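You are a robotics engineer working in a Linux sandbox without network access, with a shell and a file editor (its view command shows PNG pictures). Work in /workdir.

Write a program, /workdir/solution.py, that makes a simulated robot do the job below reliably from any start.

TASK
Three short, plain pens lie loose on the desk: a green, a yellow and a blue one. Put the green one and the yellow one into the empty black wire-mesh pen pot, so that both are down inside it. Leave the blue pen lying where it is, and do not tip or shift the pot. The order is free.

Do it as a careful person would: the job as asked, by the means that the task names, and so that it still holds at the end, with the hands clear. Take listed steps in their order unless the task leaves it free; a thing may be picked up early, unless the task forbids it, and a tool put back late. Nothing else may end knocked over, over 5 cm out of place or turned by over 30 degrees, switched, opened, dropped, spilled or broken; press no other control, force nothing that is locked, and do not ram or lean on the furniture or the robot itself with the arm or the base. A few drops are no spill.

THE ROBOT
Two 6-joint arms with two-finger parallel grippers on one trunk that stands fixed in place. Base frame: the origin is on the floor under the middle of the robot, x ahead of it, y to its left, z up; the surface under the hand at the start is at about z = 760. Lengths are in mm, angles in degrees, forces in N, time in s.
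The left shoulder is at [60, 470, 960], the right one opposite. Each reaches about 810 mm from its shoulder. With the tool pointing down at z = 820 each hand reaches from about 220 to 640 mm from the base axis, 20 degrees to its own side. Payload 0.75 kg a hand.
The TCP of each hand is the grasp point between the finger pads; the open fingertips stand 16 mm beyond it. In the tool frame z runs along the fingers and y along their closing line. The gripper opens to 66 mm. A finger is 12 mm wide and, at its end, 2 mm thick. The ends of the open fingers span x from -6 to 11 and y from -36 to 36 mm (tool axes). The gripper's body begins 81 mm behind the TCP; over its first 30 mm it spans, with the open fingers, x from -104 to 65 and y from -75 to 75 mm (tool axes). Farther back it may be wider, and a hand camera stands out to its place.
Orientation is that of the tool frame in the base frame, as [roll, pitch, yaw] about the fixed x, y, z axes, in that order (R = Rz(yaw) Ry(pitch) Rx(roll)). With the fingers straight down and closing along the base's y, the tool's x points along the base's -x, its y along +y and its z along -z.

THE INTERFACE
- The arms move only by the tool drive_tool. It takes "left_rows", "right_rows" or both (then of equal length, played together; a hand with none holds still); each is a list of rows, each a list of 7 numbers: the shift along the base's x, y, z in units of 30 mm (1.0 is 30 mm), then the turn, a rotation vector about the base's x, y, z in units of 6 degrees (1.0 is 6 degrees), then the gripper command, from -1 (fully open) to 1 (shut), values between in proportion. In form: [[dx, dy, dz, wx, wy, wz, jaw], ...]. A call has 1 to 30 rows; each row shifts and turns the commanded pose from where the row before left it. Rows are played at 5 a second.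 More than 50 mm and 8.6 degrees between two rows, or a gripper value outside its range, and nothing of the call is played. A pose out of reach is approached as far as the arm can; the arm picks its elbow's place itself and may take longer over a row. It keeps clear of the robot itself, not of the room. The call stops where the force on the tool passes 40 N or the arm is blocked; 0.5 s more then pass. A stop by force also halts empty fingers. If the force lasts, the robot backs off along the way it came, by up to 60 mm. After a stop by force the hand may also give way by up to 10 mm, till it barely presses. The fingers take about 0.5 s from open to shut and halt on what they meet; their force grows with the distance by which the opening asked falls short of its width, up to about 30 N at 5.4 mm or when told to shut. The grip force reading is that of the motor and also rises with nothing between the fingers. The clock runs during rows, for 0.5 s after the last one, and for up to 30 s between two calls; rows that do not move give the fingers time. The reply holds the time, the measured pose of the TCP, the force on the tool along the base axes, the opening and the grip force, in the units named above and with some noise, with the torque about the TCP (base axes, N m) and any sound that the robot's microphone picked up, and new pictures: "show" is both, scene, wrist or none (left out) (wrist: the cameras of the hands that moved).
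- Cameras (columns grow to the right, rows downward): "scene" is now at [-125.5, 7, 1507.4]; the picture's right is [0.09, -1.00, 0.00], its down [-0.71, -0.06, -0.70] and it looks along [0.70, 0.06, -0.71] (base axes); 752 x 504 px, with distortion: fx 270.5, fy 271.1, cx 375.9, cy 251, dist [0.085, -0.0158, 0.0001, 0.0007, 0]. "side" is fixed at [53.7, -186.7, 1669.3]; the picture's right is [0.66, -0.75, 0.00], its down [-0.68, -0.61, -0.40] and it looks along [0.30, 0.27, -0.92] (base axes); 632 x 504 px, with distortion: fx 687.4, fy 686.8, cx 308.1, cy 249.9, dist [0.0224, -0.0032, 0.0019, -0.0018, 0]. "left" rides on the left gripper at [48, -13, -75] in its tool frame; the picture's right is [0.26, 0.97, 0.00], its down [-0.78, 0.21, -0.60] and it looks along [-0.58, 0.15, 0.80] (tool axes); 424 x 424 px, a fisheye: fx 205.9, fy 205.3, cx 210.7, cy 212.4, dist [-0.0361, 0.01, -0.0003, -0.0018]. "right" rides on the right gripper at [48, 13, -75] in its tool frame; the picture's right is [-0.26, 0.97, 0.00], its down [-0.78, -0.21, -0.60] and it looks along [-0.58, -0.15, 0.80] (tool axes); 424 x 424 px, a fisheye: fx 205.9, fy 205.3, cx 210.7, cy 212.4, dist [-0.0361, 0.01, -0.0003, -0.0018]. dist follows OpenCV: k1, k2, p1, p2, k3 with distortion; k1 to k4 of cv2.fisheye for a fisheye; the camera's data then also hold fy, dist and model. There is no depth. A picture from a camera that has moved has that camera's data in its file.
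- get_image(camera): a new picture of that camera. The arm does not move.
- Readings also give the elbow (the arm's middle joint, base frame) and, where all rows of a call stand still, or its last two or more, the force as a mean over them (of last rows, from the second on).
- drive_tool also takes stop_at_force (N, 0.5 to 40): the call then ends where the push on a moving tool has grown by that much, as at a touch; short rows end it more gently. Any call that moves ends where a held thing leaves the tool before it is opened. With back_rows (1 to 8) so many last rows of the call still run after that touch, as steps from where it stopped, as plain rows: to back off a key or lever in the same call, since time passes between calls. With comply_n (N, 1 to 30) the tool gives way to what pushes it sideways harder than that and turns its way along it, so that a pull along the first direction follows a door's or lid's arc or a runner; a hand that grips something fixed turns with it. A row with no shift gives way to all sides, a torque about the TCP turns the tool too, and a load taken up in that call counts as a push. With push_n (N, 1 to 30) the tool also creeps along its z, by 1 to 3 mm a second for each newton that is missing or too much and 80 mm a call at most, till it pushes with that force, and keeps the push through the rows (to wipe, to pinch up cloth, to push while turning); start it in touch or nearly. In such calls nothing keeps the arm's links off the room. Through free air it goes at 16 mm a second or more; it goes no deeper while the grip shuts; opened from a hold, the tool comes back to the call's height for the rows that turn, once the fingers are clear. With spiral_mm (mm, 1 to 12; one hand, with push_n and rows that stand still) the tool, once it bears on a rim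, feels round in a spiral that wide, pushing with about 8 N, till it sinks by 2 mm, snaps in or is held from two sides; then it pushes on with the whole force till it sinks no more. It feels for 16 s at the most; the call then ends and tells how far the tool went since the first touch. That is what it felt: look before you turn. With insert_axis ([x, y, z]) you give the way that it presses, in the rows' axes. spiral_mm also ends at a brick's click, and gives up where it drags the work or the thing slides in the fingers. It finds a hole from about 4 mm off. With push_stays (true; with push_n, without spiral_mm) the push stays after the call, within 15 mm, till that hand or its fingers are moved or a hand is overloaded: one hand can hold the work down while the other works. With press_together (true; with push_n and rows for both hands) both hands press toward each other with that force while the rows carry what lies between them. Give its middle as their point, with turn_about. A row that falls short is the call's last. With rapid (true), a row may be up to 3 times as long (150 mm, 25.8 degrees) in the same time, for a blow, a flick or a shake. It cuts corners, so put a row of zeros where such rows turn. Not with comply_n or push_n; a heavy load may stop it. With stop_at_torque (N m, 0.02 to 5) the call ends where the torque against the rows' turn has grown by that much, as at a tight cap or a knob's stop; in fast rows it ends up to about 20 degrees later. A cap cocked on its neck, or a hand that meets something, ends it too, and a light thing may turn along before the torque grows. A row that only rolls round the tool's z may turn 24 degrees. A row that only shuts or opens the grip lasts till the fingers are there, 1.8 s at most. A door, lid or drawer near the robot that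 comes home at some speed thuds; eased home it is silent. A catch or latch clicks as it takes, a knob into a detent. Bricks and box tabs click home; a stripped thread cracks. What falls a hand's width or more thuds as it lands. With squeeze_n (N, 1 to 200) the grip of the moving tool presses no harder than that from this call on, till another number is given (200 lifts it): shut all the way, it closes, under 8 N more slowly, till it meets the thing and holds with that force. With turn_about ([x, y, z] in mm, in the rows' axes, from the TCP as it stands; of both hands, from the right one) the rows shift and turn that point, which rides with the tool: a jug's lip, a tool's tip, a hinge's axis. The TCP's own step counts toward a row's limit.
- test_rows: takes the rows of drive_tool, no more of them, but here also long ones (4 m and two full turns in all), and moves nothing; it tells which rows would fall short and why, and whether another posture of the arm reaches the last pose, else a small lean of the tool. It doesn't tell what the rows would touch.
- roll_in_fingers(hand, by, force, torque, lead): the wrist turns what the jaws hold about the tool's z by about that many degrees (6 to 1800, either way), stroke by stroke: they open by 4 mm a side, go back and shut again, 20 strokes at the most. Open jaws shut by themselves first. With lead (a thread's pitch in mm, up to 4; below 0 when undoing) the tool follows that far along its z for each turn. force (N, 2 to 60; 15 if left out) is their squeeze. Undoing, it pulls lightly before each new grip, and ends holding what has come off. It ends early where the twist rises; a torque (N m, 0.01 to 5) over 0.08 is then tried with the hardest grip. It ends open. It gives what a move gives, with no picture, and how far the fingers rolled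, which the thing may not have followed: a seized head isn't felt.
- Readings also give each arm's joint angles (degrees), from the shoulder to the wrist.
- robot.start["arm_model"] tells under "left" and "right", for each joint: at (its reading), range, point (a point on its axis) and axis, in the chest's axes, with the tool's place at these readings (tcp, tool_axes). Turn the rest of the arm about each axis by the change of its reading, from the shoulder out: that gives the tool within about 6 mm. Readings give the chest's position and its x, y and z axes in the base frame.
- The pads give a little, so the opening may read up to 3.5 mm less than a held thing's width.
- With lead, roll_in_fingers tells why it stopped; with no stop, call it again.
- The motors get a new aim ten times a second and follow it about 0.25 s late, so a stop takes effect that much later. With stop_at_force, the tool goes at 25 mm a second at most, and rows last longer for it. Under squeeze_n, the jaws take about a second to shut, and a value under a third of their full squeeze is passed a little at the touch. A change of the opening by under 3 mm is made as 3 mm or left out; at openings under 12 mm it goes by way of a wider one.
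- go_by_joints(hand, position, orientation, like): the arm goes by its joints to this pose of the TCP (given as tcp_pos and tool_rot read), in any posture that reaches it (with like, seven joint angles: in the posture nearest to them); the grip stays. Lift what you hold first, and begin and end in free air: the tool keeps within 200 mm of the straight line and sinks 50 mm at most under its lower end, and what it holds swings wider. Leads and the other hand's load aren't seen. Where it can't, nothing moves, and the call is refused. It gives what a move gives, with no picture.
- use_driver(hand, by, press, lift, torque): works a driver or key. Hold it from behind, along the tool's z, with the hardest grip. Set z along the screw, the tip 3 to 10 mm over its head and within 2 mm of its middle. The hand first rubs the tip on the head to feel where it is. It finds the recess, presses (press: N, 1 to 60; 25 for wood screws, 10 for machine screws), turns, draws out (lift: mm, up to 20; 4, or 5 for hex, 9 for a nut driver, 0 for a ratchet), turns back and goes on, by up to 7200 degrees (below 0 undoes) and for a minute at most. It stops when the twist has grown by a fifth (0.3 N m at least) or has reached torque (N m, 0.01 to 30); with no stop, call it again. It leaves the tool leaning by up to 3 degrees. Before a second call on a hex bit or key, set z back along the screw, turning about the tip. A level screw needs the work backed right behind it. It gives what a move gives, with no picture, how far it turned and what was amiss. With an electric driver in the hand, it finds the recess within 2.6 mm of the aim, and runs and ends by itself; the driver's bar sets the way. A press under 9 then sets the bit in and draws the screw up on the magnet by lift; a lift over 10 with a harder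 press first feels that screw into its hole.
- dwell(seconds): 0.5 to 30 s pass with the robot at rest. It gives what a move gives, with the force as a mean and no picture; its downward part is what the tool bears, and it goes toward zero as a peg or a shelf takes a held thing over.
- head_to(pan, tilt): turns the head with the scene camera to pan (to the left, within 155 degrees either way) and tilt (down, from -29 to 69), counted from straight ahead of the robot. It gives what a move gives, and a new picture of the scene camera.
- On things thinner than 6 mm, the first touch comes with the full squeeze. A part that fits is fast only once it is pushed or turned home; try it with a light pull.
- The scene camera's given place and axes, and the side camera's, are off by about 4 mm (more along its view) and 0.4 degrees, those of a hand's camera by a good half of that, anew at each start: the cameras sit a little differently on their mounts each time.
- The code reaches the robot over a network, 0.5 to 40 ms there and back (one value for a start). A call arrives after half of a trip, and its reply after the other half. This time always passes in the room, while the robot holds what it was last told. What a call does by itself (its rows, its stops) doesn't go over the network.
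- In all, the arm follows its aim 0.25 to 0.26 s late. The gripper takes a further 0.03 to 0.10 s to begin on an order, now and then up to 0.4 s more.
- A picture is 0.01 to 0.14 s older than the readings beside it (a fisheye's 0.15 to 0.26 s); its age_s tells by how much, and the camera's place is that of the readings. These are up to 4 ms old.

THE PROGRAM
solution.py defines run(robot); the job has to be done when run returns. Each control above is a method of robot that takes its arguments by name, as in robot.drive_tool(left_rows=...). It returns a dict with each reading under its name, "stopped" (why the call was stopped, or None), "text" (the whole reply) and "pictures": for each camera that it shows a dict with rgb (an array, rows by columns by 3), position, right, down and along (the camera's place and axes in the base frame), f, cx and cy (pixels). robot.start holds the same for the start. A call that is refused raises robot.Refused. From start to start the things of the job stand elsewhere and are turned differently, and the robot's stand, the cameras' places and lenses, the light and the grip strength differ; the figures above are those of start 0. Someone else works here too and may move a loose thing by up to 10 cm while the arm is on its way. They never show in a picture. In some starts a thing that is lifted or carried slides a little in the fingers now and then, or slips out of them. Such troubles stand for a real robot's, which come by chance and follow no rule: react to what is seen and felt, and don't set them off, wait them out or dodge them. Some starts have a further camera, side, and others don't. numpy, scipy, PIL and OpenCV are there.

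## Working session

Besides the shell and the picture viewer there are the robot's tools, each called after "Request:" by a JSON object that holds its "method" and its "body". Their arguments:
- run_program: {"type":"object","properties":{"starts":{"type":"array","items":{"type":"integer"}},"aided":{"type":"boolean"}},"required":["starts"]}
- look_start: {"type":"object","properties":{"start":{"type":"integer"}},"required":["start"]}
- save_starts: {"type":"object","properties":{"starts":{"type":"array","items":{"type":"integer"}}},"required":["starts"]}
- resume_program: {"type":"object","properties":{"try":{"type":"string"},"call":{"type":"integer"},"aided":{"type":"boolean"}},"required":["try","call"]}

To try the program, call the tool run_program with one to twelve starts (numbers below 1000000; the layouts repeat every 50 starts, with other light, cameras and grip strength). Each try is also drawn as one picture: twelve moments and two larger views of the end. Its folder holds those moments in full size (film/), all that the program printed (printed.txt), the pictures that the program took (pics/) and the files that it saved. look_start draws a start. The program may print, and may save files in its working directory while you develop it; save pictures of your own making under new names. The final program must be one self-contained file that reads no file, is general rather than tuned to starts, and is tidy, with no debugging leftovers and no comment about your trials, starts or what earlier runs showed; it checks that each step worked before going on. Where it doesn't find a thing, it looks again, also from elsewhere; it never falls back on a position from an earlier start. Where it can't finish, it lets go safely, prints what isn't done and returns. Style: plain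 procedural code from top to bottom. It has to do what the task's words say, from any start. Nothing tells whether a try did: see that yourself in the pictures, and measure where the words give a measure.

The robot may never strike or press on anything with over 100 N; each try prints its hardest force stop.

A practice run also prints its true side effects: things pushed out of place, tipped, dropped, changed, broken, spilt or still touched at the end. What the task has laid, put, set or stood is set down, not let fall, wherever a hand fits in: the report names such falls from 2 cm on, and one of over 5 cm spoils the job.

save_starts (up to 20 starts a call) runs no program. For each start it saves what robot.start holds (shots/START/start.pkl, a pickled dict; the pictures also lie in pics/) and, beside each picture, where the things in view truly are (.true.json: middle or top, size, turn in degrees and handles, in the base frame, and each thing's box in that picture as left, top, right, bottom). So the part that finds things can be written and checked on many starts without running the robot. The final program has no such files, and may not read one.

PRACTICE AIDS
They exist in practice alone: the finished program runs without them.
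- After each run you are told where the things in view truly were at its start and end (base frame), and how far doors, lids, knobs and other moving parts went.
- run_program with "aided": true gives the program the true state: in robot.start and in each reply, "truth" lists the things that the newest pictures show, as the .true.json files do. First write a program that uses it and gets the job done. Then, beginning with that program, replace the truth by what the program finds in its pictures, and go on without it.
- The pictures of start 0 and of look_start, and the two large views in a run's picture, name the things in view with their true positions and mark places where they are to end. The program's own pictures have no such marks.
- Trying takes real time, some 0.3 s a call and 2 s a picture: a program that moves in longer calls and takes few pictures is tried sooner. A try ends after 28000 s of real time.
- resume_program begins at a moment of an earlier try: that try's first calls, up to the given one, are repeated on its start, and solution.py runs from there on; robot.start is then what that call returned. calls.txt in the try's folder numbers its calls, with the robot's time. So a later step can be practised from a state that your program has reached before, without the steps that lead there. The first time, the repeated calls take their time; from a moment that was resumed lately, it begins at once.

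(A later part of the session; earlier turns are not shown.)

```bash
cd /workdir && cat dev/parts/*.py
```

```text
"""Put the green and the yellow pen into the wire-mesh pen pot.

The fingers fit only a little way into the pot. So each pen is taken by one end
with the hand at a slant, turned to hang down, lowered until its free end is
just over the pot's floor, and let go there. The head camera tells roughly where
things are; the cameras on the hands confirm them and guide every close move.

Lengths are in mm, angles in degrees, places in the base frame unless noted.
"""
import itertools

import cv2
import numpy as np
from scipy.spatial.transform import Rotation

WANTED = ("green", "yellow")
ROUNDS = 12   # how often a pen may be gone for, in all

UP = np.array([0.0, 0.0, 1.0])
DESK_Z = 760.0
DESK_AREA = ((210.0, 640.0), (-440.0, 440.0))   # the x and y range that is searched
PEN_LENGTH, PEN_RADIUS = 80.0, 3.5
POT_HEIGHT, POT_RADIUS, POT_WIRE = 98.0, 40.0, 2.0   # wire: half the rim's thickness
PEN_Z, RIM_Z = DESK_Z + PEN_RADIUS, DESK_Z + POT_HEIGHT

CARRY_Z = RIM_Z + 100.0   # the pinch's height at which a hanging pen clears the pot
PICK_OPENING, RELEASE_OPENING = 22.0, 13.0
RIM_GAP = 8.0   # kept between the fingers and the rim


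class Trouble(Exception):
    """A step didn't work; the message says what was seen or felt."""


# ---------------------------------------------------------------- pictures

def unit(v):
    return v / (np.linalg.norm(v, axis=-1, keepdims=True) + 1e-12)


def level(angle):
    """The horizontal unit vector with this heading."""
    a = np.radians(angle)
    return np.stack([np.cos(a), np.sin(a), np.zeros_like(a)], axis=-1)


def heading_of(v):
    return np.degrees(np.arctan2(v[1], v[0]))


def apart(a, b):
    """The distance between places, seen from above."""
    return np.linalg.norm((a - b)[..., :2], axis=-1)


def around(point, reach):
    return (point[0] - reach, point[0] + reach), (point[1] - reach, point[1] + reach)


def grid_over(area, step, z):
    (x0, x1), (y0, y1) = area
    x, y = np.meshgrid(np.arange(x0, x1, step), np.arange(y0, y1, step), indexing="ij")
    return np.stack([x, y, np.full_like(x, z)], axis=-1)


def project(cam, points):
    """Pixels of points in a picture."""
    q = (points - cam["position"]) @ np.array([cam["right"], cam["down"], cam["along"]]).T
    x, y, z = q[..., 0], q[..., 1], q[..., 2]
    k = cam.get("dist", np.zeros(5))
    if cam.get("model") == "fisheye":
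        r = np.hypot(x, y) + 1e-9
        angle = np.minimum(np.arctan2(r, z), 1.4)
        s = angle * np.polyval([k[3], k[2], k[1], k[0], 1.0], angle ** 2) / r
        a, b = x * s, y * s
    else:
        x, y = x / np.maximum(z, 1.0), y / np.maximum(z, 1.0)
        r2 = np.minimum(x * x + y * y, 3.0)
        s = np.polyval([k[4], k[1], k[0], 1.0], r2)
        a = x * s + 2 * k[2] * x * y + k[3] * (r2 + 2 * x * x)
        b = y * s + 2 * k[3] * x * y + k[2] * (r2 + 2 * y * y)
    return np.stack([cam["cx"] + cam["f"] * a, cam["cy"] + cam.get("fy", cam["f"]) * b], axis=-1)


def sample(cam, image, points):
    """Values of an image at a 2-D array of points; NaN where the camera doesn't see them."""
    uv = project(cam, points).astype(np.float32)
    values = cv2.remap(image, uv, None, cv2.INTER_LINEAR, borderValue=(np.nan,) * 4)
    if cam.get("model") == "fisheye":
        values[np.hypot(uv[..., 0] - cam["cx"], uv[..., 1] - cam["cy"]) > 0.495 * len(image)] = np.nan
    return values


def shade_of(cam, gap):
    """Log brightness, blurred to suit samples that lie gap pixels from an edge."""
    grey = cam["rgb"].astype(np.float32).mean(axis=2)
    return cv2.GaussianBlur(np.log(grey + 8.0), (0, 0), 0.55 * gap)


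def beside_line(cam, image, points, tangent, outward, offsets):
    """Samples beside a line, one for each offset (mm, pixels) toward its outward side."""
    sight = points - cam["position"]
    normal = unit(np.cross(tangent, sight))
    normal *= np.sign(np.sum(normal * outward, axis=-1, keepdims=True))
    pixel = np.linalg.norm(sight, axis=-1, keepdims=True) / cam["f"]
    return [sample(cam, image, points + (mm + px * pixel) * normal) for mm, px in offsets]


def climb(scores_of, mean, spread, per_pixel, gaps):
    """The parameters that score best, and their score: random tries, narrowed from coarse to fine."""
    random = np.random.default_rng(0)
    cover = np.diag(np.square(spread))
    for gap in gaps:
        cover = cover + np.diag(np.square(gap * np.array(per_pixel)))
        for _ in range(5):
            tries = random.multivariate_normal(mean, cover, 400)
            scores = scores_of(tries, gap)
            best = tries[np.argsort(-scores)[:30]]
            mean, cover = best.mean(axis=0), 0.3 * cover + np.cov(best.T)
    return mean, float(scores.max())


# ---------------------------------------------------------------- seeing a pen

def tint_of(cam, colour):
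    """How strongly each pixel has this pen's colour, whatever the light: about 0 to 1."""
    rgb = cv2.GaussianBlur(cam["rgb"].astype(np.float32), (0, 0), 0.6)
    bright = rgb.mean(axis=2)
    plain = (bright > 25) & (bright < 200) & (np.ptp(rgb, axis=2) < 0.6 * bright)
    if plain.any():
        rgb /= np.median(rgb[plain] / bright[plain][:, None], axis=0)
    r, g, b = rgb[..., 0], rgb[..., 1], rgb[..., 2]
    excess = {"green": g - np.maximum(r, 0.7 * b + 0.3 * r),
              "yellow": np.minimum(r, g) - b - 0.5 * np.maximum(g - r, 0.0),
              "blue": b - np.maximum(r, g)}[colour]
    return np.maximum(excess, 0.0) / (rgb.max(axis=2) + 25.0)


def search_pen(cam, tint, area):
    """The middle, heading and score of the best pen-shaped streak of colour on the desk."""
    step, margin = 2.0, 60.0
    (x0, x1), (y0, y1) = area
    grid = grid_over(((x0 - margin, x1 + margin), (y0 - margin, y1 + margin)), step, PEN_Z)
    top = np.nan_to_num(sample(cam, tint, grid))
    x, y = np.meshgrid(*[np.arange(-margin, margin + 1, step)] * 2, indexing="ij")
    inner = (slice(int(margin / step), -int(margin / step)),) * 2
    best = (grid[0, 0], 0.0, -1.0)
    for angle in np.arange(0.0, 180.0, 6.0):
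        c, s, _ = level(angle)
        along, across = x * c + y * s, y * c - x * s

        def mean(a0, a1, b0, b1):
            box = ((along >= a0) & (along <= a1) & (across >= b0) & (across <= b1)).astype(np.float32)
            return cv2.filter2D(top, -1, box / box.sum())[inner]

        body = np.minimum(mean(-34, 0, -2.5, 2.5), mean(0, 34, -2.5, 2.5))
        beside = np.maximum(mean(-40, 40, 9, 20), mean(-40, 40, -20, -9))
        beyond = np.maximum(mean(48, 60, -3, 3), mean(-60, -48, -3, 3))
        score = body - 2 * beside - beyond
        if score.max() > best[2]:
            best = (grid[inner].reshape(-1, 3)[score.argmax()], angle, float(score.max()))
    return best


def trace_pen(cam, tint, middle, angle):
    """The blunt and the pointed end of the streak near a rough middle and heading, or None."""
    along, across = np.arange(-70.0, 70.1, 0.5), np.arange(-9.0, 9.1, 0.5)
    for _ in range(3):
        d, n = level(angle), level(angle + 90.0)
        strip = np.nan_to_num(sample(cam, tint, middle + along[:, None, None] * d + across[:, None] * n))
        core = cv2.blur(strip[:, np.abs(across) <= 4].max(axis=1)[:, None], (1, 3))
        strength = np.median(core[np.abs(along) < 30])
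        on = cv2.morphologyEx((core > 0.5 * strength).astype(np.uint8), cv2.MORPH_CLOSE, np.ones((17, 1)))
        runs = cv2.connectedComponents(on)[1][:, 0]
        if strength <= 0 or on.sum() < 40:
            return None
        run = runs == 1 + np.argmax(np.bincount(runs)[1:])
        weight = np.maximum(strip[run] - 0.4 * strength, 0.0) + 1e-6
        mass = weight.sum(axis=1)
        slope, offset = np.polyfit(along[run], weight @ across / mass, 1, w=np.sqrt(mass))
        ends = np.array([middle + a * d + (offset + slope * a) * n for a in along[run][[0, -1]]])
        middle, angle = ends.mean(axis=0), heading_of(ends[1] - ends[0])
    width = np.sum(strip[run] > 0.5 * strip[run].max(axis=1, keepdims=True), axis=1)
    return ends if width[1:9].sum() > width[-9:-1].sum() else ends[::-1]


def lying_pen(cam, colour, area):
    """The ends of as much of this pen as the picture shows on the desk in the area, or None."""
    tint = tint_of(cam, colour)
    middle, angle, score = search_pen(cam, tint, area)
    ends = trace_pen(cam, tint, middle, angle) if score > 0.15 else None
    note('   pen', colour, score, None if ends is None else (ends[0], apart(*ends), heading_of(ends[1] - ends[0])))
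    return ends


def is_whole(ends):
    return ends is not None and 0.78 * PEN_LENGTH < apart(*ends) < 1.15 * PEN_LENGTH


def pen_in_pot(cam, colour, rim):
    """Whether a picture from above shows this pen's colour over the pot's floor."""
    floor = grid_over(around(rim, POT_RADIUS), 1.0, rim[2] - POT_HEIGHT + PEN_RADIUS)
    tint = np.nan_to_num(sample(cam, tint_of(cam, colour), floor))
    note('   inside', colour, [int(np.sum((tint > t) & (apart(floor, rim) < POT_RADIUS - 8.0))) for t in (0.06, 0.09, 0.12, 0.16, 0.2)])
    return np.sum((tint > 0.12) & (apart(floor, rim) < POT_RADIUS - 8.0)) > 50


# ---------------------------------------------------------------- seeing the pot

def pot_scores(cam, rims, axes, gap):
    """How well pots with these rim centres and axes fit a picture, from -1 to 1.

    The pot is darker than what lies behind it all along its outline, and a dark
    line runs round the far side of its floor.
    """
    shade = shade_of(cam, gap)
    if "fingers" in cam:
        shade[cam["fingers"]] = np.nan
    rims, axes = rims[:, None], axes[:, None]
    ring, top, foot = POT_RADIUS - POT_WIRE, -POT_WIRE, POT_WIRE - POT_HEIGHT
    view = cam["position"] - rims
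    toward = view - np.sum(view * axes, axis=-1, keepdims=True) * axes
    side = np.arccos(np.minimum(ring / (np.linalg.norm(toward, axis=-1, keepdims=True) + 1e-6), 1.0))
    toward = unit(toward)
    across = np.cross(axes, toward)

    def spread(n):
        return np.linspace(-1.0, 1.0, 2 * n + 1)[None, 1::2, None]

    def probe(angle, height, radius, offsets, upright=False):
        out = np.cos(angle) * toward + np.sin(angle) * across
        tangent = axes if upright else np.cross(axes, out)
        return beside_line(cam, shade, rims + height * axes + radius * out, tangent, out, offsets)

    edge = [(POT_WIRE, gap), (POT_WIRE, -gap)]
    wall = [(0.0, gap), (0.0, -gap)]
    heights = (top + foot) / 2 + 0.4 * POT_HEIGHT * spread(5)
    outline = [probe(np.pi + (np.pi - side) * spread(30), top, ring, edge),
               probe(side * spread(12), foot, ring, edge),
               probe(side, heights, ring, wall, True),
               probe(-side, heights, ring, wall, True)]
    contrast = [outer - inner for outer, inner in outline]
    outer, line, inner = probe(np.pi + spread(10), foot, ring - POT_WIRE,
                               [(0.0, gap + 1), (0.0, 0.0), (0.0, -gap - 1)])
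    votes = np.tanh(np.hstack(contrast + [np.minimum(outer, inner) - line]) / 0.12)
    return np.nansum(votes, axis=1) / np.maximum(np.isfinite(votes).sum(axis=1), 0.7 * votes.shape[1])


def search_pot(cam, area):
    """The rim's centre that fits best for an upright pot on the desk."""
    rims = grid_over(area, 5.0, RIM_Z).reshape(-1, 3)
    distance = np.linalg.norm(rims.mean(axis=0) - cam["position"])
    gap = float(np.clip(4.0 * cam["f"] / distance, 1.3, 4.0))
    scores = [pot_scores(cam, part, np.tile(UP, (len(part), 1)), gap)
              for part in np.array_split(rims, len(rims) // 3000 + 1)]
    return rims[np.concatenate(scores).argmax()]


def fit_pot(cam, rim, spread, slant):
    """The rim's centre, the pot's axis and the score; spread and slant say how far they may stray."""
    def scores_of(tries, gap):
        return pot_scores(cam, tries[:, :3], unit(np.c_[tries[:, 3:], np.ones(len(tries))]), gap)

    slope = np.radians(slant)
    best, score = climb(scores_of, np.r_[rim, 0.0, 0.0], [spread] * 3 + [slope] * 2,
                        [0.5, 0.5, 0.8] + [slope / 5] * 2, (3.0, 2.0, 1.2))
    return best[:3], unit(np.r_[best[3:], 1.0]), score


# ---------------------------------------------------------------- the hand's shape and reach

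PINCH = np.array([0.0, 0.0, 13.0])      # tool frame: where the fingertips hold a pen
CAMERA = np.array([48.0, 0.0, -88.0])   # tool frame, from the pinch, like all that follows
FINGER_OUTLINE = np.array([[15.0, 14.4, -25.0], [9.3, 2.5, 3.0], [9.3, 0.1, 3.0],
                           [0.1, 0.1, 3.0], [-4.3, 1.3, -8.0]])   # a shut fingertip, as its camera sees it


def tool_rotation(heading, tilt, roll=0.0):
    """The hand's camera on the heading's side, the fingers tilted toward it, then rolled about it."""
    return Rotation.from_euler("ZXY", [heading, roll, -tilt], degrees=True) * Rotation.from_euler("x", np.pi)


def finger_points(opening):
    back = np.arange(0.0, 92.0, 3.0)
    middle = np.interp(back, [0, 65], [3.4, 1.5])
    wide = np.interp(back, [0, 50, 62, 75], [5.3, 20.4, 29, 25])
    thick = opening / 2 + np.interp(back, [0, 50, 60], [1.8, 24.2, 28])
    return np.vstack([np.c_[middle + a * wide, b * thick, 3.0 - back] for a in (-1, 0, 1) for b in (-1, 0, 1)])


def hand_points(opening):
    """Points on the fingers, their rail, the camera and the handle."""
    points = [finger_points(opening)]
    for low, high in (([-30, -72, -125], [30, 72, -94]),
                      ([36, -24, -101], [65, 24, -79]),
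                      ([-104, -25, -138], [-40, 25, -94])):
        edges = [np.linspace(a, b, int((b - a) / 14) + 2) for a, b in zip(low, high)]
        points.append(np.stack(np.meshgrid(*edges), axis=-1).reshape(-1, 3))
    return np.vstack(points)


def new_arm(start, hand):
    """What the program keeps about one arm."""
    model = start["arm_model"][hand]
    shoulder, elbow, wrist = np.array(model["point"])[[1, 3, 5]]
    return {"hand": hand,
            "side": 1.0 if hand == "left" else -1.0,
            "shoulder": shoulder + start["chest position"],
            "links": np.linalg.norm([elbow - shoulder, wrist - elbow, model["tcp"] - wrist], axis=1),
            "lead": np.zeros(6),           # -1 to 1 a joint: the way in which it last moved
            "lean": Rotation.identity(),   # from the tool's rotation as read to the one as seen
            "mount": np.zeros(3),          # from the camera's place as given to the one as seen
            "jaw": -1.0,
            "setbacks": 0,                 # picks that didn't work
            "grasp": None,                 # set while a pen is held
            "reading": start}


def joints_for(arm, pinch, rotation):
    """Bearing, upper arm's slope from upright, elbow's bend and the three wrist angles."""
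    upper, fore, hand = arm["links"]
    wrist = pinch - rotation.apply(PINCH + hand * UP) - arm["shoulder"]
    bend = np.arccos(np.clip((wrist @ wrist - upper ** 2 - fore ** 2) / (2 * upper * fore), -1.0, 1.0))
    bearing = np.arctan2(wrist[1], wrist[0])
    slope = np.arctan2(np.hypot(*wrist[:2]), wrist[2]) - np.arctan2(fore * np.sin(bend), upper + fore * np.cos(bend))
< truncated lines 327-532 >
...))
    tint = np.nan_to_num(tint).max(axis=1)
    strength = np.median(tint[:15])
    gone = np.convolve(tint < 0.5 * strength, np.ones(4), "valid") == 4
    note('   tip', strength, slants[gone.argmax()])
    if not holds_pen(arm) or strength < 0.08 or not gone.any():
        raise Trouble(f"the {grasp['colour']} pen isn't seen in the fingers")
    return (PEN_LENGTH - grasp["inset"]) * unit(arc[gone.argmax()])


# ---------------------------------------------------------------- planning

PLATFORM = (181.0, 832.0)   # x, z: the robot keeps its hands out of what is nearer and lower


def clearance(points, rim, blue):
    """How far each point is from the pot and, if its ends are known, from the blue pen."""
    gaps = np.hypot(np.maximum(apart(points, rim) - POT_RADIUS, 0.0), np.maximum(points[:, 2] - RIM_Z, 0.0))
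    if blue is not None:
        to_blue = np.linalg.norm(points[:, None] - np.linspace(*blue, 17), axis=2).min(axis=1)
        gaps = np.minimum(gaps, to_blue - PEN_RADIUS)
    return gaps


def grasp_pose(grasp, height=0.0):
    """The pinch and rotation for taking a lying pen near the first of its ends, or on the way there.

    Higher up, the hand stays back so that its fingers don't hide the pen.
    """
    near, far = grasp["ends"]
    heading = heading_of(far - near) + grasp["yaw"]
    back = np.interp(height, [20.0, 120.0, 200.0], [0.0, 45.0, 110.0])
    return (near + grasp["inset"] * unit(far - near) + height * UP - back * level(heading),
            tool_rotation(heading, grasp["tilt"], grasp["roll"]))


def plan_grasp(arm, ends, rim, blue):
    """The least awkward grasp by the first end that touches nothing else, or None."""
    body, best = hand_points(PICK_OPENING), None
    doubt = 0.05 * np.linalg.norm(body, axis=1)   # the tool's lean is known only roughly
    for tilt, yaw, roll in itertools.product((38.0, 30.0), (0.0, -10.0, 10.0, -20.0, 20.0, -30.0, 30.0),
                                             (0.0, -8.0, 8.0, -15.0, 15.0)):
        cost = (38.0 - tilt) + (yaw / 10) ** 2 + (roll / 5) ** 2
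        if best and cost >= best["cost"]:
            continue
        grasp = {"ends": ends, "inset": 9.0, "tilt": tilt, "yaw": yaw, "roll": roll}
        way = [grasp_pose(grasp, height)[0] for height in (0.0, 50.0, 90.0, 200.0)]
        pinch, rotation = grasp_pose(grasp)
        turned = rotation.apply(body)
        gap = min(np.min(clearance(place + turned, rim, blue) - doubt) for place in way[:3])
        if yaw:   # the pen swings into line as the fingers shut
            swept = level(heading_of(ends[1] - ends[0]) + np.linspace(0.0, yaw, 4)[1:])
            tips = np.vstack([pinch + reach * swept for reach in (25.0, 40.0, 55.0, 70.0)])
            gap = min(gap, clearance(tips, rim, blue).min() - PEN_RADIUS)
        if gap < 3.0 or np.any(np.all((pinch + turned)[:, [0, 2]] < PLATFORM, axis=1)):
            continue
        beyond = (pinch + turned)[:, 0].max() - ends[:, 0].max()   # the desk's far side is crowded
        cost += max(18.0 - gap, 0.0) ** 2 / 6 + max(beyond - 40.0, 0.0) / 6
        cost += max(strain(arm, place, rotation) for place in (pinch - 8.0 * UP, *way[2:], np.r_[pinch[:2], CARRY_Z]))
        if cost < (best["cost"] if best else np.inf):
            best = dict(grasp, cost=cost, gap=gap)
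    return best


def release_offset(heading, tilt, tip):
    """Where to let go, from the rim's centre, of a pen whose free end is at tip in the tool frame.

    The hand leans away from the heading and the pen back toward it, and both go
    straight down as deep as the fingers stay clear of the rim. The cost is the
    pen's fall, and more where the pen comes near the wall.
    """
    rotation = tool_rotation(heading, -tilt)
    shifts = np.arange(-24.0, 15.0)[:, None, None] * level(heading)
    body = rotation.apply(hand_points(RELEASE_OPENING)) + shifts
    pen = rotation.apply([tip, tip - PEN_LENGTH * unit(tip)]) + shifts
    pen_gap = POT_RADIUS - 2 * POT_WIRE - PEN_RADIUS - apart(pen, 0.0).max(axis=1)
    room = (RIM_GAP + POT_WIRE) ** 2 - (apart(body, 0.0) - POT_RADIUS + POT_WIRE) ** 2
    height = np.where(room > 0, np.sqrt(np.abs(room)) - POT_WIRE - body[..., 2], -np.inf).max(axis=1)
    fall = height + pen[:, 0, 2] + POT_HEIGHT - 1.0
    cost = np.maximum(fall, 4.0) + np.maximum(RIM_GAP + 2.0 - pen_gap, 0.0) ** 2
    i = cost.argmin()
    return shifts[i, 0] + (height[i] + max(4.0 - fall[i], 0.0)) * UP, cost[i]


def plan_release(arm, rim, tip):
    """The heading and tilt that let the pen fall least, of those this arm reaches, or None."""
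    heading, best = heading_of(arm["shoulder"] - rim), None
    for tilt in np.arange(5.0, 61.0, 5.0):
        offset, fall = release_offset(heading, tilt, tip)
        places = (rim + offset, np.r_[(rim + offset)[:2], CARRY_Z])
        cost = fall + max(strain(arm, place, tool_rotation(heading, -tilt)) for place in places)
        if fall < 42.0 and cost < (best["cost"] if best else np.inf):
            best = {"heading": heading, "tilt": tilt, "fall": fall, "cost": cost}
    return best


def choose(arms, colour, ends, rim, blue):
    """The arm and the grasp with which this pen is easiest to take and to put in."""
    options = []
    for arm, turned in itertools.product(arms, (ends, ends[::-1])):
        arm["lean"] = Rotation.identity()
        grasp = plan_grasp(arm, turned, rim, blue)
        if grasp:
            tip = (PEN_LENGTH - grasp["inset"]) * level(86.0 - grasp["tilt"])[[1, 2, 0]]
            release = plan_release(arm, rim, tip)
            if release:
                options.append((grasp["cost"] + release["cost"] + 3.0 * arm["setbacks"], arm, dict(grasp, colour=colour)))
                note('option', colour, arm['hand'], {k: v for k, v in grasp.items() if k != 'ends'}, release['tilt'], release['fall'], release['cost'])
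    if not options:
        raise Trouble(f"neither hand gets at the {colour} pen")
    return min(options, key=lambda option: option[0])[1:]


# ---------------------------------------------------------------- the job

LOOKOUTS = [np.array([x, y, DESK_Z]) for y in (0.0, 220.0, -220.0) for x in (330.0, 480.0)]


def make_room(robot, arms, arm):
    for other in arms:
        if other is not arm:
            park(robot, other)


def find_pot(robot, arms, scene):
    """The rim's centre, and a hand's picture of the pot from above."""
    for spot, arm in itertools.product([search_pot(scene, DESK_AREA)] + LOOKOUTS, arms):
        make_room(robot, arms, arm)
        for _ in range(2):
            cam = look_at(robot, arm, spot)
            rim = see_pot(arm, cam, DESK_AREA) if cam else None
            if rim is None:
                break
            if apart(rim, spot) < 50.0:
                return rim, cam
            spot = rim
    raise Trouble("the pot isn't to be seen")


def find_pen(robot, arms, scene, colour, rim):
    """The pen's ends, the pot's rim and the blue pen's ends, as a hand sees them from over the pen."""
    for first_spot in [search_pen(scene, tint_of(scene, colour), DESK_AREA)[0]] + LOOKOUTS:
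        for arm in sorted(arms, key=lambda arm: apart(arm["shoulder"], first_spot)):
            make_room(robot, arms, arm)
            spot = first_spot
            for _ in range(2):
                cam = look_at(robot, arm, spot)
                if not cam:
                    break
                seen = see_pot(arm, cam, around(rim, 70.0))
                ends = lying_pen(cam, colour, DESK_AREA)
                if ends is None:
                    break
                if is_whole(ends) and apart(ends.mean(axis=0), spot) < 60.0:
                    return ends, rim if seen is None else seen, lying_pen(cam, "blue", around(spot, 150.0))
                spot = ends.mean(axis=0)
    raise Trouble(f"the {colour} pen isn't to be seen")


def follow_pen(cam, grasp, slack):
    """The grasp with the pen's ends as seen now, if they are still about where they were."""
    ends = lying_pen(cam, grasp["colour"], around(grasp["ends"].mean(axis=0), slack + 10.0))
    if is_whole(ends):
        for turned, inset in ((ends, 9.0), (ends[::-1], 13.0)):   # the point is no hold
            if apart(turned, grasp["ends"]).max() < slack and np.diff(turned, axis=0)[0] @ np.diff(grasp["ends"], axis=0)[0] > 0:
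                return dict(grasp, ends=turned, inset=inset)
    raise Trouble(f"the {grasp['colour']} pen isn't seen where it was")


def check_pot(cam, rim):
    """Raise Trouble if the picture shows that the pot has gone to another place."""
    there = fit_pot(cam, rim, 6.0, 1.0)[2]
    seen, _, score = fit_pot(cam, search_pot(cam, around(rim, 130.0)), 4.0, 1.0)
    note('   pot?', there, seen, score)
    if there < 0.4 and score > 0.6 and apart(seen, rim) > 25.0:
        raise Trouble("the pot isn't where it was")


def pick(robot, arm, grasp, rim):
    """Come down on the pen step by step, watching it and the pot, and lift it."""
    rise(robot, arm)
    set_jaws(robot, arm, PICK_OPENING)
    move(robot, arm, *grasp_pose(grasp, 200.0))
    cam = look(robot, arm)
    seen = see_pot(arm, cam, around(rim, 150.0))
    grasp = follow_pen(cam, grasp, 60.0)
    if seen is not None:
        rim = seen
        again = plan_grasp(arm, grasp["ends"], rim, lying_pen(cam, "blue", around(grasp["ends"][0], 150.0)))
        if again is None:
            raise Trouble(f"there is no room to take the {grasp['colour']} pen")
        grasp.update(again)
        note('again', {k: v for k, v in grasp.items() if k != 'ends'})
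    for height, slack in ((120.0, 30.0), (60.0, 25.0), (20.0, 20.0)):
        move(robot, arm, *grasp_pose(grasp, height))
        cam = look(robot, arm)
        note('pick', height, tool_pose(arm)[0] - grasp_pose(grasp, height)[0])
        grasp = follow_pen(cam, grasp, slack)
        if height > 20.0:
            check_pot(cam, rim)
    settle(robot, arm, *grasp_pose(grasp, 12.0), within=2.5)
    touch_desk(robot, arm)
    arm["grasp"] = grasp
    set_jaws(robot, arm, 0.0)
    note('shut', tool_pose(arm)[0] - grasp_pose(grasp)[0], grasp['inset'], opening_of(arm), arm['reading'][arm['hand'] + '_wrist_force'])
    if not holds_pen(arm):
        raise Trouble(f"the fingers have missed the {grasp['colour']} pen")
    rise(robot, arm)


def put(robot, arm, rim):
    """Lower the held pen into the pot step by step, watching both, and let go at the bottom."""
    cam = look_at(robot, arm, rim) or look(robot, arm)
    tip = see_tip(arm, cam)
    seen = see_pot(arm, cam, around(rim, 130.0))
    if seen is None or apart(seen, rim) > 40.0:
        raise Trouble("the pot isn't seen where it was")
    rim, plan = seen, plan_release(arm, seen, tip)
    if plan is None:
        lay_down(robot, arm, rim)
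        raise Trouble(f"the {arm['hand']} hand doesn't reach into the pot")
    note('release', plan)
    rotation = tool_rotation(plan["heading"], -plan["tilt"])
    offset = release_offset(plan["heading"], plan["tilt"], tip)[0]
    for height in (95.0, 55.0, 22.0):
        settle(robot, arm, rim + np.r_[offset[:2], max(height, offset[2] + 10.0)], rotation, 25.0 if height > 90.0 else 12.0, 2.0)
        cam = look(robot, arm)
        seen, _, score = fit_pot(cam, rim, 3.0, 0.0)
        note('put', height, seen, score)
        if score < 0.45 or np.linalg.norm(seen - rim) > 15.0:
            raise Trouble("the pot isn't seen where it was")
        rim = seen
        if height > 50.0:
            offset, cost = release_offset(plan["heading"], plan["tilt"], see_tip(arm, cam))
            note('   offset', offset, cost)
            if cost > plan["fall"] + 12.0:
                raise Trouble("the pen has slid in the fingers")
    settle(robot, arm, rim + offset, rotation, 6.0)
    note('down', tool_pose(arm)[0] - rim - offset, *fit_pot(look(robot, arm), rim, 2.0, 0.0)[::2])
    set_jaws(robot, arm, RELEASE_OPENING)
    arm["grasp"] = None
    rise(robot, arm)


def lay_down(robot, arm, rim):
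    """Put the held pen back on the desk where it came from, or as near as the pot allows."""
    rise(robot, arm)
    pinch, rotation = grasp_pose(arm["grasp"])
    points = np.vstack([pinch + rotation.apply(hand_points(PICK_OPENING)), np.linspace(*arm["grasp"]["ends"], 9)])
    shift = np.zeros(3)
    while clearance(points + shift, rim, None).min() < 8.0:
        shift += 10.0 * level(heading_of(pinch - rim))
    arm["lean"] = Rotation.identity()
    move(robot, arm, np.r_[(pinch + shift)[:2], CARRY_Z], rotation)
    move(robot, arm, pinch + shift + 20.0 * UP, rotation)
    touch_desk(robot, arm)
    set_jaws(robot, arm, PICK_OPENING)
    arm["grasp"] = None
    rise(robot, arm)


def check_grip(robot, arm):
    """After a step that didn't work: keep a pen that is held firmly, and else open the fingers."""
    if arm["grasp"]:
        set_jaws(robot, arm, 0.0)
        if not holds_pen(arm):
            arm["grasp"] = None
            set_jaws(robot, arm, RELEASE_OPENING)


def run(robot):
    arms = [new_arm(robot.start, hand) for hand in ("left", "right")]
    left_over, rim = list(WANTED), None
    try:
        for arm in arms:
            find_mount(robot, arm)
    except Trouble as trouble:
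        print(f"Going on with the cameras' places as given: {trouble}.")

    for turn in range(ROUNDS + 1):
        try:
            for arm in arms:
                check_grip(robot, arm)
                park(robot, arm)
            holder = next((arm for arm in arms if arm["grasp"]), None)
            scene = robot.head_to(pan=0.0, tilt=52.0)["pictures"]["scene"]
            note('ROUND', turn)
            rim, cam = find_pot(robot, arms if turn % 2 else arms[::-1], scene)
            left_over = [colour for colour in WANTED
                         if (holder and holder["grasp"]["colour"] == colour) or not pen_in_pot(cam, colour, rim)]
            if not left_over or turn == ROUNDS:
                break
            if holder:
                make_room(robot, arms, holder)
            else:
                colour = left_over[turn % len(left_over)]
                ends, rim, blue = find_pen(robot, arms, scene, colour, rim)
                holder, grasp = choose(arms, colour, ends, rim, blue)
                make_room(robot, arms, holder)
                holder["setbacks"] += 1
                pick(robot, holder, grasp, rim)
                holder["setbacks"] -= 1
            put(robot, holder, rim)
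        except Trouble as trouble:
            note('TROUBLE', str(trouble))
            print(f"Looking again: {trouble}.")

    for arm in arms:
        try:
            if arm["grasp"] and holds_pen(arm):
                lay_down(robot, arm, rim)
            park(robot, arm)
        except Trouble as trouble:
            print(f"Not tidied up: {trouble}.")
    for colour in left_over:
        print(f"Not done: the {colour} pen isn't seen in the pot.")
    if not left_over:
        print("Done: the green and the yellow pen are in the pot.")
```

```bash
cd /workdir && ls; ls dev; cat dev/wrap.py; cat dev/build.sh dev/show.sh; cat dev/summ.py; cat dev/t_when.py; cat dev/load.py; cat dev/sheet.py
```

```text
__pycache__
dev
lay.py
pics
runs
shots
solution.py
start0
v
a1.py
a2.py
a3.py
a4.py
a5.py
build.sh
geo.py
kin.py
load.py
p1.py
p2.py
p3.py
parts
parts_v1
plib.py
probe
sheet.py
show.sh
summ.py
t1.py
t2.py
t_fing.py
t_fing2.py
t_ins.py
t_mount.py
t_mount2.py
t_ov.py
t_pen.py
t_pot.py
t_reach.py
t_rim.py
t_taper.py
t_tip.py
t_when.py
wrap.py


# ---- development logging
import pickle, traceback
LOG=[]
np.set_printoptions(precision=1,suppress=True,linewidth=200)
def fmt(x):
    if isinstance(x,(float,np.floating)): return str(round(float(x),2))
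    if isinstance(x,(tuple,list)): return "("+" ".join(fmt(y) for y in x)+")"
    if isinstance(x,dict): return " ".join(k+"="+fmt(v) for k,v in x.items())
    return str(x)
def note(*a):
    LOG.append(('note',a,None)); open('notes.txt','a').write(' '.join(fmt(x) for x in a)+'\n')
class Spy:
    def __init__(s,r): s._r=r; s.start=r.start; s.Refused=r.Refused; LOG.append(('start',{},r.start))
    def __getattr__(s,n):
        f=getattr(s._r,n)
        def g(**k):
            r=f(**k); LOG.append((n,k,r))
            if r.get('stopped'): note('STOPPED',r['stopped'])
            return r
        return g
_run=run
def run(robot):
    try: _run(Spy(robot))
    except Exception: note(traceback.format_exc()); raise
    finally: pickle.dump(LOG,open('log.pkl','wb'))
cd /workdir; cat dev/parts/*.py dev/wrap.py > solution.py; python3 -m py_compile solution.py
# show.sh RUN : short view of notes
grep -v "touch\|eased\|inside\|blue" /workdir/runs/$1/notes.txt | cut -c1-${2:-140}
import sys,glob,pickle,numpy as np,re
for run in sorted(sum([glob.glob(f'/workdir/runs/{a}*') for a in sys.argv[1:]],[]),key=lambda r:(r.split('/')[-1][:3],int(r.split('start')[-1]))):
    try: L=pickle.load(open(run+'/log.pkl','rb'))
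    except Exception as e: print(run,e); continue
    T0={};T={};ev=[]
    for n,k,r in L:
        if n=='note':
            if k[0]=='TROUBLE': ev.append('T:'+re.sub(r'stopped in row (\d+) \(\w+ hand\):',r'r\1',k[1])[:60].replace('the ',''))
            if k[0]=='release': ev.append('rel%d/%d'%(k[1]['tilt'],k[1]['fall']))
            if k[0]=='shut': ev.append('w%.1f'%k[3])
            if 'Traceback' in str(k[0]): ev.append('CRASH')
            continue
        for t in r.get('truth') or []:
            T[t['name']]=t; T0.setdefault(t['name'],t)
    out=[]
    if 'pen pot' in T:
        pot=np.array(T['pen pot']['centre'])
        out.append('pot(%d,%d) d%.1f'%(*T0['pen pot']['centre'][:2],np.linalg.norm(pot-T0['pen pot']['centre'])))
        for c in('green','yellow'):
            p=np.array(T[c+' mini pen']['centre']); out.append(c[0]+('IN' if np.linalg.norm((p-pot)[:2])<34 and p[2]<815 else '--OUT--'))
        out.append('blue d%.0f'%np.linalg.norm(np.array(T['blue mini pen']['centre'])-T0['blue mini pen']['centre']))
    print(run.split('/')[-1],*out,'|',' '.join(ev))
exec(open('/workdir/dev/load.py').read())
for run in sys.argv[1:]:
    L=pickle.load(open(f'/workdir/runs/{run}/log.pkl','rb'))
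    last={}
    print('==',run)
    n=0
    for name,k,r in L:
        if name=='note':
            if k[0] not in('touch',): print('   note',str(k[0])[:10], end=';')
            continue
        if name!='start': n+=1
        for x in r.get('truth') or []:
            if x['name']=='pen pot' or 'mini pen' in x['name']:
                p=np.array(x['centre']+[x['tilt']])
                if x['name'] not in last or np.abs(p-last[x['name']]).max()>0.05: print('\n',n,name,x['name'],p,x['yaw'],x['foot_top_z'],end='')
                last[x['name']]=p
    print()
import glob
for _f in sorted(glob.glob('/workdir/dev/parts/*.py')): exec(compile(open(_f).read(),_f,'exec'))
import pickle,json,os,sys,time
from PIL import Image
def truth(s):
    T={}
    for f in glob.glob(f'/workdir/shots/{s}/pics/*.true.json'):
        for t in json.load(open(f))['things']: T[t['name']]=t
    return T
def start(s): return pickle.load(open(f'/workdir/shots/{s}/start.pkl','rb'))
SHOTS=sorted(int(x) for x in os.listdir('/workdir/shots'))
np.set_printoptions(precision=1,suppress=True,linewidth=200)
def draw_pot(im,cam,rim,axis,k=1,off=(0,0),col=(255,0,0)):
    a=unit(np.cross(axis,[0,1,0])); b=np.cross(axis,a); t=np.linspace(0,2*np.pi,40)[:,None]
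    for h in (-2,-96):
        for u in project(cam,rim+h*axis+38*(np.cos(t)*a+np.sin(t)*b)):
            cv2.circle(im,(int((u[0]-off[0]+.5)*k),int((u[1]-off[1]+.5)*k)),1,col,-1)
import sys,glob,numpy as np,cv2
from PIL import Image
# sheet.py out ncol size gamma files...
out,n,sz,g=sys.argv[1],int(sys.argv[2]),int(sys.argv[3]),float(sys.argv[4]); fs=sys.argv[5:]
ims=[]
for f in fs:
    im=np.array(Image.open(f).convert('RGB')); im=cv2.resize(im,(sz,sz*im.shape[0]//im.shape[1]),interpolation=cv2.INTER_AREA)
    im=(255*(im/255.)**g).astype(np.uint8); cv2.putText(im,f.split('/')[-1][:-4],(3,12),0,.45,(255,255,0),1); ims.append(im)
H=max(i.shape[0] for i in ims); S=np.zeros((H*((len(ims)+n-1)//n),sz*n,3),np.uint8)
for k,i in enumerate(ims): S[k//n*H:k//n*H+i.shape[0],k%n*sz:k%n*sz+sz]=i
Image.fromarray(S).save(out)
```

```bash
cd /workdir && cat dev/parts/40_shape.py | sed -n 50,200p; cat dev/parts/50_move.py dev/parts/55_look.py
```

```text
def joints_for(arm, pinch, rotation):
    """Bearing, upper arm's slope from upright, elbow's bend and the three wrist angles."""
    upper, fore, hand = arm["links"]
    wrist = pinch - rotation.apply(PINCH + hand * UP) - arm["shoulder"]
    bend = np.arccos(np.clip((wrist @ wrist - upper ** 2 - fore ** 2) / (2 * upper * fore), -1.0, 1.0))
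    bearing = np.arctan2(wrist[1], wrist[0])
    slope = np.arctan2(np.hypot(*wrist[:2]), wrist[2]) - np.arctan2(fore * np.sin(bend), upper + fore * np.cos(bend))
    forearm = Rotation.from_euler("ZY", [bearing, slope + bend])
    return np.degrees([bearing, slope, bend, *(forearm.inv() * rotation).as_euler("ZYZ")])


def pose_for(arm, joints):
    upper, fore, hand = arm["links"]
    first = Rotation.from_euler("ZY", joints[:2], degrees=True)
    second = first * Rotation.from_euler("Y", joints[2], degrees=True)
    rotation = second * Rotation.from_euler("ZYZ", joints[3:], degrees=True)
    wrist = arm["shoulder"] + first.apply(upper * UP) + second.apply(fore * UP)
    return wrist + rotation.apply(PINCH + hand * UP), rotation


def strain(arm, pinch, rotation):
    """0 for an easy posture, more near the ends of the joints' ranges, infinite beyond them.

    The ranges stop short of a straight elbow or wrist, where the force readings go wild.
    """
    joints = joints_for(arm, pinch, arm["lean"].inv() * rotation)
    room = np.minimum(joints - [-120, -20, 28, -125, 10, -168], [120, 76, 150, 125, 120, 168] - joints)
    return np.inf if room.min() < 0 else 6.0 * np.sum(np.maximum(1.0 - room / [5, 12, 25, 15, 10, 10], 0.0) ** 2)


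# ---------------------------------------------------------------- moving

FRICTION = np.array([0.12, 0.8, 0.3, 0.2, 0.15, 0.0])   # how far each joint trails its command


def tool_pose(arm):
    """The pinch and the tool's rotation."""
    reading, hand = arm["reading"], arm["hand"]
    rotation = Rotation.from_euler("xyz", reading[hand + "_tool_rot"], degrees=True)
    return reading[hand + "_tcp_pos"] + rotation.apply(PINCH), arm["lean"] * rotation


def opening_of(arm):
    return arm["reading"][arm["hand"] + "_grip_width"]


def holds_pen(arm):
    return 3.8 < opening_of(arm) < 2 * PEN_RADIUS + 1.5


def play(robot, arm, rows):
    for first in range(0, len(rows), 30):
        part = [[float(v) for v in row] + [arm["jaw"]] for row in rows[first:first + 30]]
        try:
            arm["reading"] = robot.drive_tool(**{arm["hand"] + "_rows": part})
        except robot.Refused as refusal:
            raise Trouble(f"a move of the {arm['hand']} arm was refused: {refusal}")
        if arm["reading"]["stopped"]:
            arm["lead"] = np.zeros(6)
            raise Trouble(f"the {arm['hand']} arm stopped: {arm['reading']['stopped']}")


def move(robot, arm, pinch, rotation=None, step=25.0):
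    """Take the pinch along a straight line, with each joint's command leading by its friction."""
    here, now = tool_pose(arm)
    first = joints_for(arm, here, arm["lean"].inv() * now)
    last = joints_for(arm, pinch, arm["lean"].inv() * (now if rotation is None else rotation))
    turns = [pose_for(arm, first + t * (last - first))[1] for t in np.linspace(0.0, 1.0, 13)]
    sweep = 12 * max(np.degrees((b * a.inv()).magnitude()) for a, b in zip(turns, turns[1:]))
    count = int(max(np.linalg.norm(pinch - here) / step, sweep / 5.0)) + 1
    joints, rows = first, []
    command = pose_for(arm, first + FRICTION * arm["lead"])
    for t in np.arange(1, count + 1) / count:
        aim = joints_for(arm, here + t * (pinch - here), pose_for(arm, first + t * (last - first))[1])
        arm["lead"] = np.clip(arm["lead"] + (aim - joints) / 0.06, -1.0, 1.0)
        point, turn = pose_for(arm, aim + FRICTION * arm["lead"])
        shift = point - turn.apply(PINCH) - command[0] + command[1].apply(PINCH)
        rows.append([*shift / 30.0, *(turn * command[1].inv()).as_rotvec(degrees=True) / 6.0])
        joints, command = aim, (point, turn)
    play(robot, arm, rows + [np.zeros(6)] * 2)


def settle(robot, arm, pinch, rotation, step=25.0, within=1.5):
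    """Move, then correct until the readings are close to the aim."""
    for _ in range(4):
        move(robot, arm, pinch, rotation, step)
        miss = np.linalg.norm(tool_pose(arm)[0] - pinch)
        if miss < within:
            return
    if miss > within + 4.0:
        raise Trouble(f"the {arm['hand']} hand stays {miss:.0f} mm from its place")


def set_jaws(robot, arm, opening):
    arm["jaw"] = 1.0 - opening / 33.0
    play(robot, arm, np.zeros((4, 6)))


def touch_desk(robot, arm):
    """Sink until the fingertips rest on something, then take the pressure off them."""
    short = []
    while tool_pose(arm)[0][2] > DESK_Z - 15.0 and len(short) < 25:
        before = tool_pose(arm)[0]
        move(robot, arm, before - 3.0 * UP)
        short.append(3.0 - before[2] + tool_pose(arm)[0][2])
        note('   touch', tool_pose(arm)[0], arm['reading'][arm['hand'] + '_wrist_force'])
        if sum(short[-2:]) > 4.7:
            play(robot, arm, [[0.0, 0.0, sum(short[-2:]) / 30.0, 0.0, 0.0, 0.0]])
            note('   eased', tool_pose(arm)[0], arm['reading'][arm['hand'] + '_wrist_force'])
            return
    raise Trouble(f"the {arm['hand']} hand doesn't feel the desk")


def rise(robot, arm):
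    """Straight up till the hand and its pen are higher than the pot; slowly at first."""
    for height, step in ((min(tool_pose(arm)[0][2] + 30.0, CARRY_Z), 10.0), (CARRY_Z, 25.0)):
        pinch = tool_pose(arm)[0]
        if pinch[2] < height - 10.0:
            move(robot, arm, np.r_[pinch[:2], height], step=step)


def park(robot, arm):
    """Out of the other hand's way and out of the head camera's view of the pot."""
    place = np.array([330.0, arm["side"] * 330.0, CARRY_Z + 30.0])
    if np.linalg.norm(tool_pose(arm)[0] - place) > 30.0:
        rise(robot, arm)
        arm["lean"] = Rotation.identity()
        move(robot, arm, place, tool_rotation(arm["side"] * 150.0, 0.0))


# ---------------------------------------------------------------- the hand's camera

def turn_view(cam, turn, pivot):
    cam["position"] = pivot + turn.apply(cam["position"] - pivot)
    for axis in ("right", "down", "along"):
        cam[axis] = turn.apply(cam[axis])


def look(robot, arm):
    """A picture of the hand's camera, with its place corrected and the fingers marked."""
    cam = dict(robot.get_image(camera=arm["hand"])["pictures"][arm["hand"]])
    pinch, rotation = tool_pose(arm)
    turn_view(cam, arm["lean"], pinch)
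    cam["position"] = cam["position"] + rotation.apply(arm["mount"])
    fingers = finger_points(opening_of(arm) + 3.0)
    outline = project(cam, pinch + rotation.apply(fingers[fingers[:, 2] > -55.0] + 1.5 * UP))
    mask = np.zeros(cam["rgb"].shape[:2], np.uint8)
    cam["fingers"] = cv2.fillConvexPoly(mask, cv2.convexHull(outline.astype(np.int32)), 1) > 0
    return cam


def look_at(robot, arm, spot):
    """A picture of a spot on the desk from high above and a little aside; None if out of reach."""
    arm["lean"] = Rotation.identity()
    heading = heading_of(arm["shoulder"] - spot)
    for tilt in (22.0, 32.0, 42.0):
        rotation = tool_rotation(heading, -tilt)
        camera = np.r_[spot[:2], DESK_Z] + 280.0 * (UP + np.tan(np.radians(tilt - 2.0)) * level(heading))
        if strain(arm, camera - rotation.apply(CAMERA), rotation) < np.inf:
            rise(robot, arm)
            move(robot, arm, camera - rotation.apply(CAMERA), rotation)
            return look(robot, arm)
    return None


def finger_scores(cam, pinch, rotation, opening, mounts, gap):
    """How well the dark fingertips fit a picture, with the camera shifted by each of mounts."""
    shade, votes = shade_of(cam, gap), []
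    for mirror in (1.0, -1.0):
        corners = pinch + rotation.apply((FINGER_OUTLINE + [0.0, opening / 2, 0.0]) * [1.0, mirror, 1.0])
        sights = unit(corners - cam["position"])
        for a, b, outward in zip(corners, corners[1:], sights - sights.mean(axis=0)):
            points = np.linspace(a, b, 10)[1:-1] - rotation.apply(mounts)[:, None]
            outer, inner = beside_line(cam, shade, points, b - a, outward, [(0.0, gap), (0.0, -gap)])
            votes.append(np.tanh((outer - inner) / 0.4))
    return np.nan_to_num(np.hstack(votes)).mean(axis=1)


def find_mount(robot, arm):
    """Measure where the camera sits on the hand, from the fingertips seen against the wall."""
    move(robot, arm, np.array([420.0, arm["side"] * 450.0, 1150.0]), tool_rotation(-arm["side"] * 150.0, -75.0))
    views = []
    for opening in (66.0, 40.0):
        set_jaws(robot, arm, opening)
        views.append((look(robot, arm), *tool_pose(arm), opening_of(arm)))
    mount, score = climb(lambda tries, gap: np.mean([finger_scores(*view, tries, gap) for view in views], axis=0),
                         np.zeros(3), [3.0] * 3, [0.2, 0.2, 0.4], (8.0, 4.0, 2.0, 1.2))
    note('mount', arm['hand'], mount, score)
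    if score > 0.45 and np.linalg.norm(mount) < 14.0:
        arm["mount"] = mount
    set_jaws(robot, arm, PICK_OPENING)


def see_pot(arm, cam, area):
    """The rim's centre, or None. The pot stands upright, so its axis corrects the arm's lean."""
    rim, axis, score = fit_pot(cam, search_pot(cam, area), 6.0, 4.0)
    note('   pot', rim, np.degrees(axis[:2]), score)
    if score < 0.55 or axis[2] < np.cos(np.radians(12.0)) or abs(rim[2] - RIM_Z) > 30.0:
        return None
    turn, pinch = Rotation.align_vectors([UP], [axis])[0], tool_pose(arm)[0]
    arm["lean"] = turn * arm["lean"]
    turn_view(cam, turn, pinch)
    return pinch + turn.apply(rim - pinch)


def see_tip(arm, cam):
    """Where the held pen's free end is in the tool frame. The pen can swing only between the fingers."""
    grasp = arm["grasp"]
    pinch, rotation = tool_pose(arm)
    slants = np.arange(10.0, 110.0)
    arc = (PEN_LENGTH - grasp["inset"] - 4.0) * level(slants)[:, [1, 2, 0]]
    band = arc[:, None] + np.linspace(-6.0, 6.0, 13)[:, None] * [0.0, 1.0, 0.0]
    tint = sample(cam, tint_of(cam, grasp["colour"]), pinch + rotation.apply(band.reshape(-1, 3)).reshape(band.shape))
    tint = np.nan_to_num(tint).max(axis=1)
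    strength = np.median(tint[:15])
    gone = np.convolve(tint < 0.5 * strength, np.ones(4), "valid") == 4
    note('   tip', strength, slants[gone.argmax()])
    if not holds_pen(arm) or strength < 0.08 or not gone.any():
        raise Trouble(f"the {grasp['colour']} pen isn't seen in the fingers")
    return (PEN_LENGTH - grasp["inset"]) * unit(arc[gone.argmax()])
```

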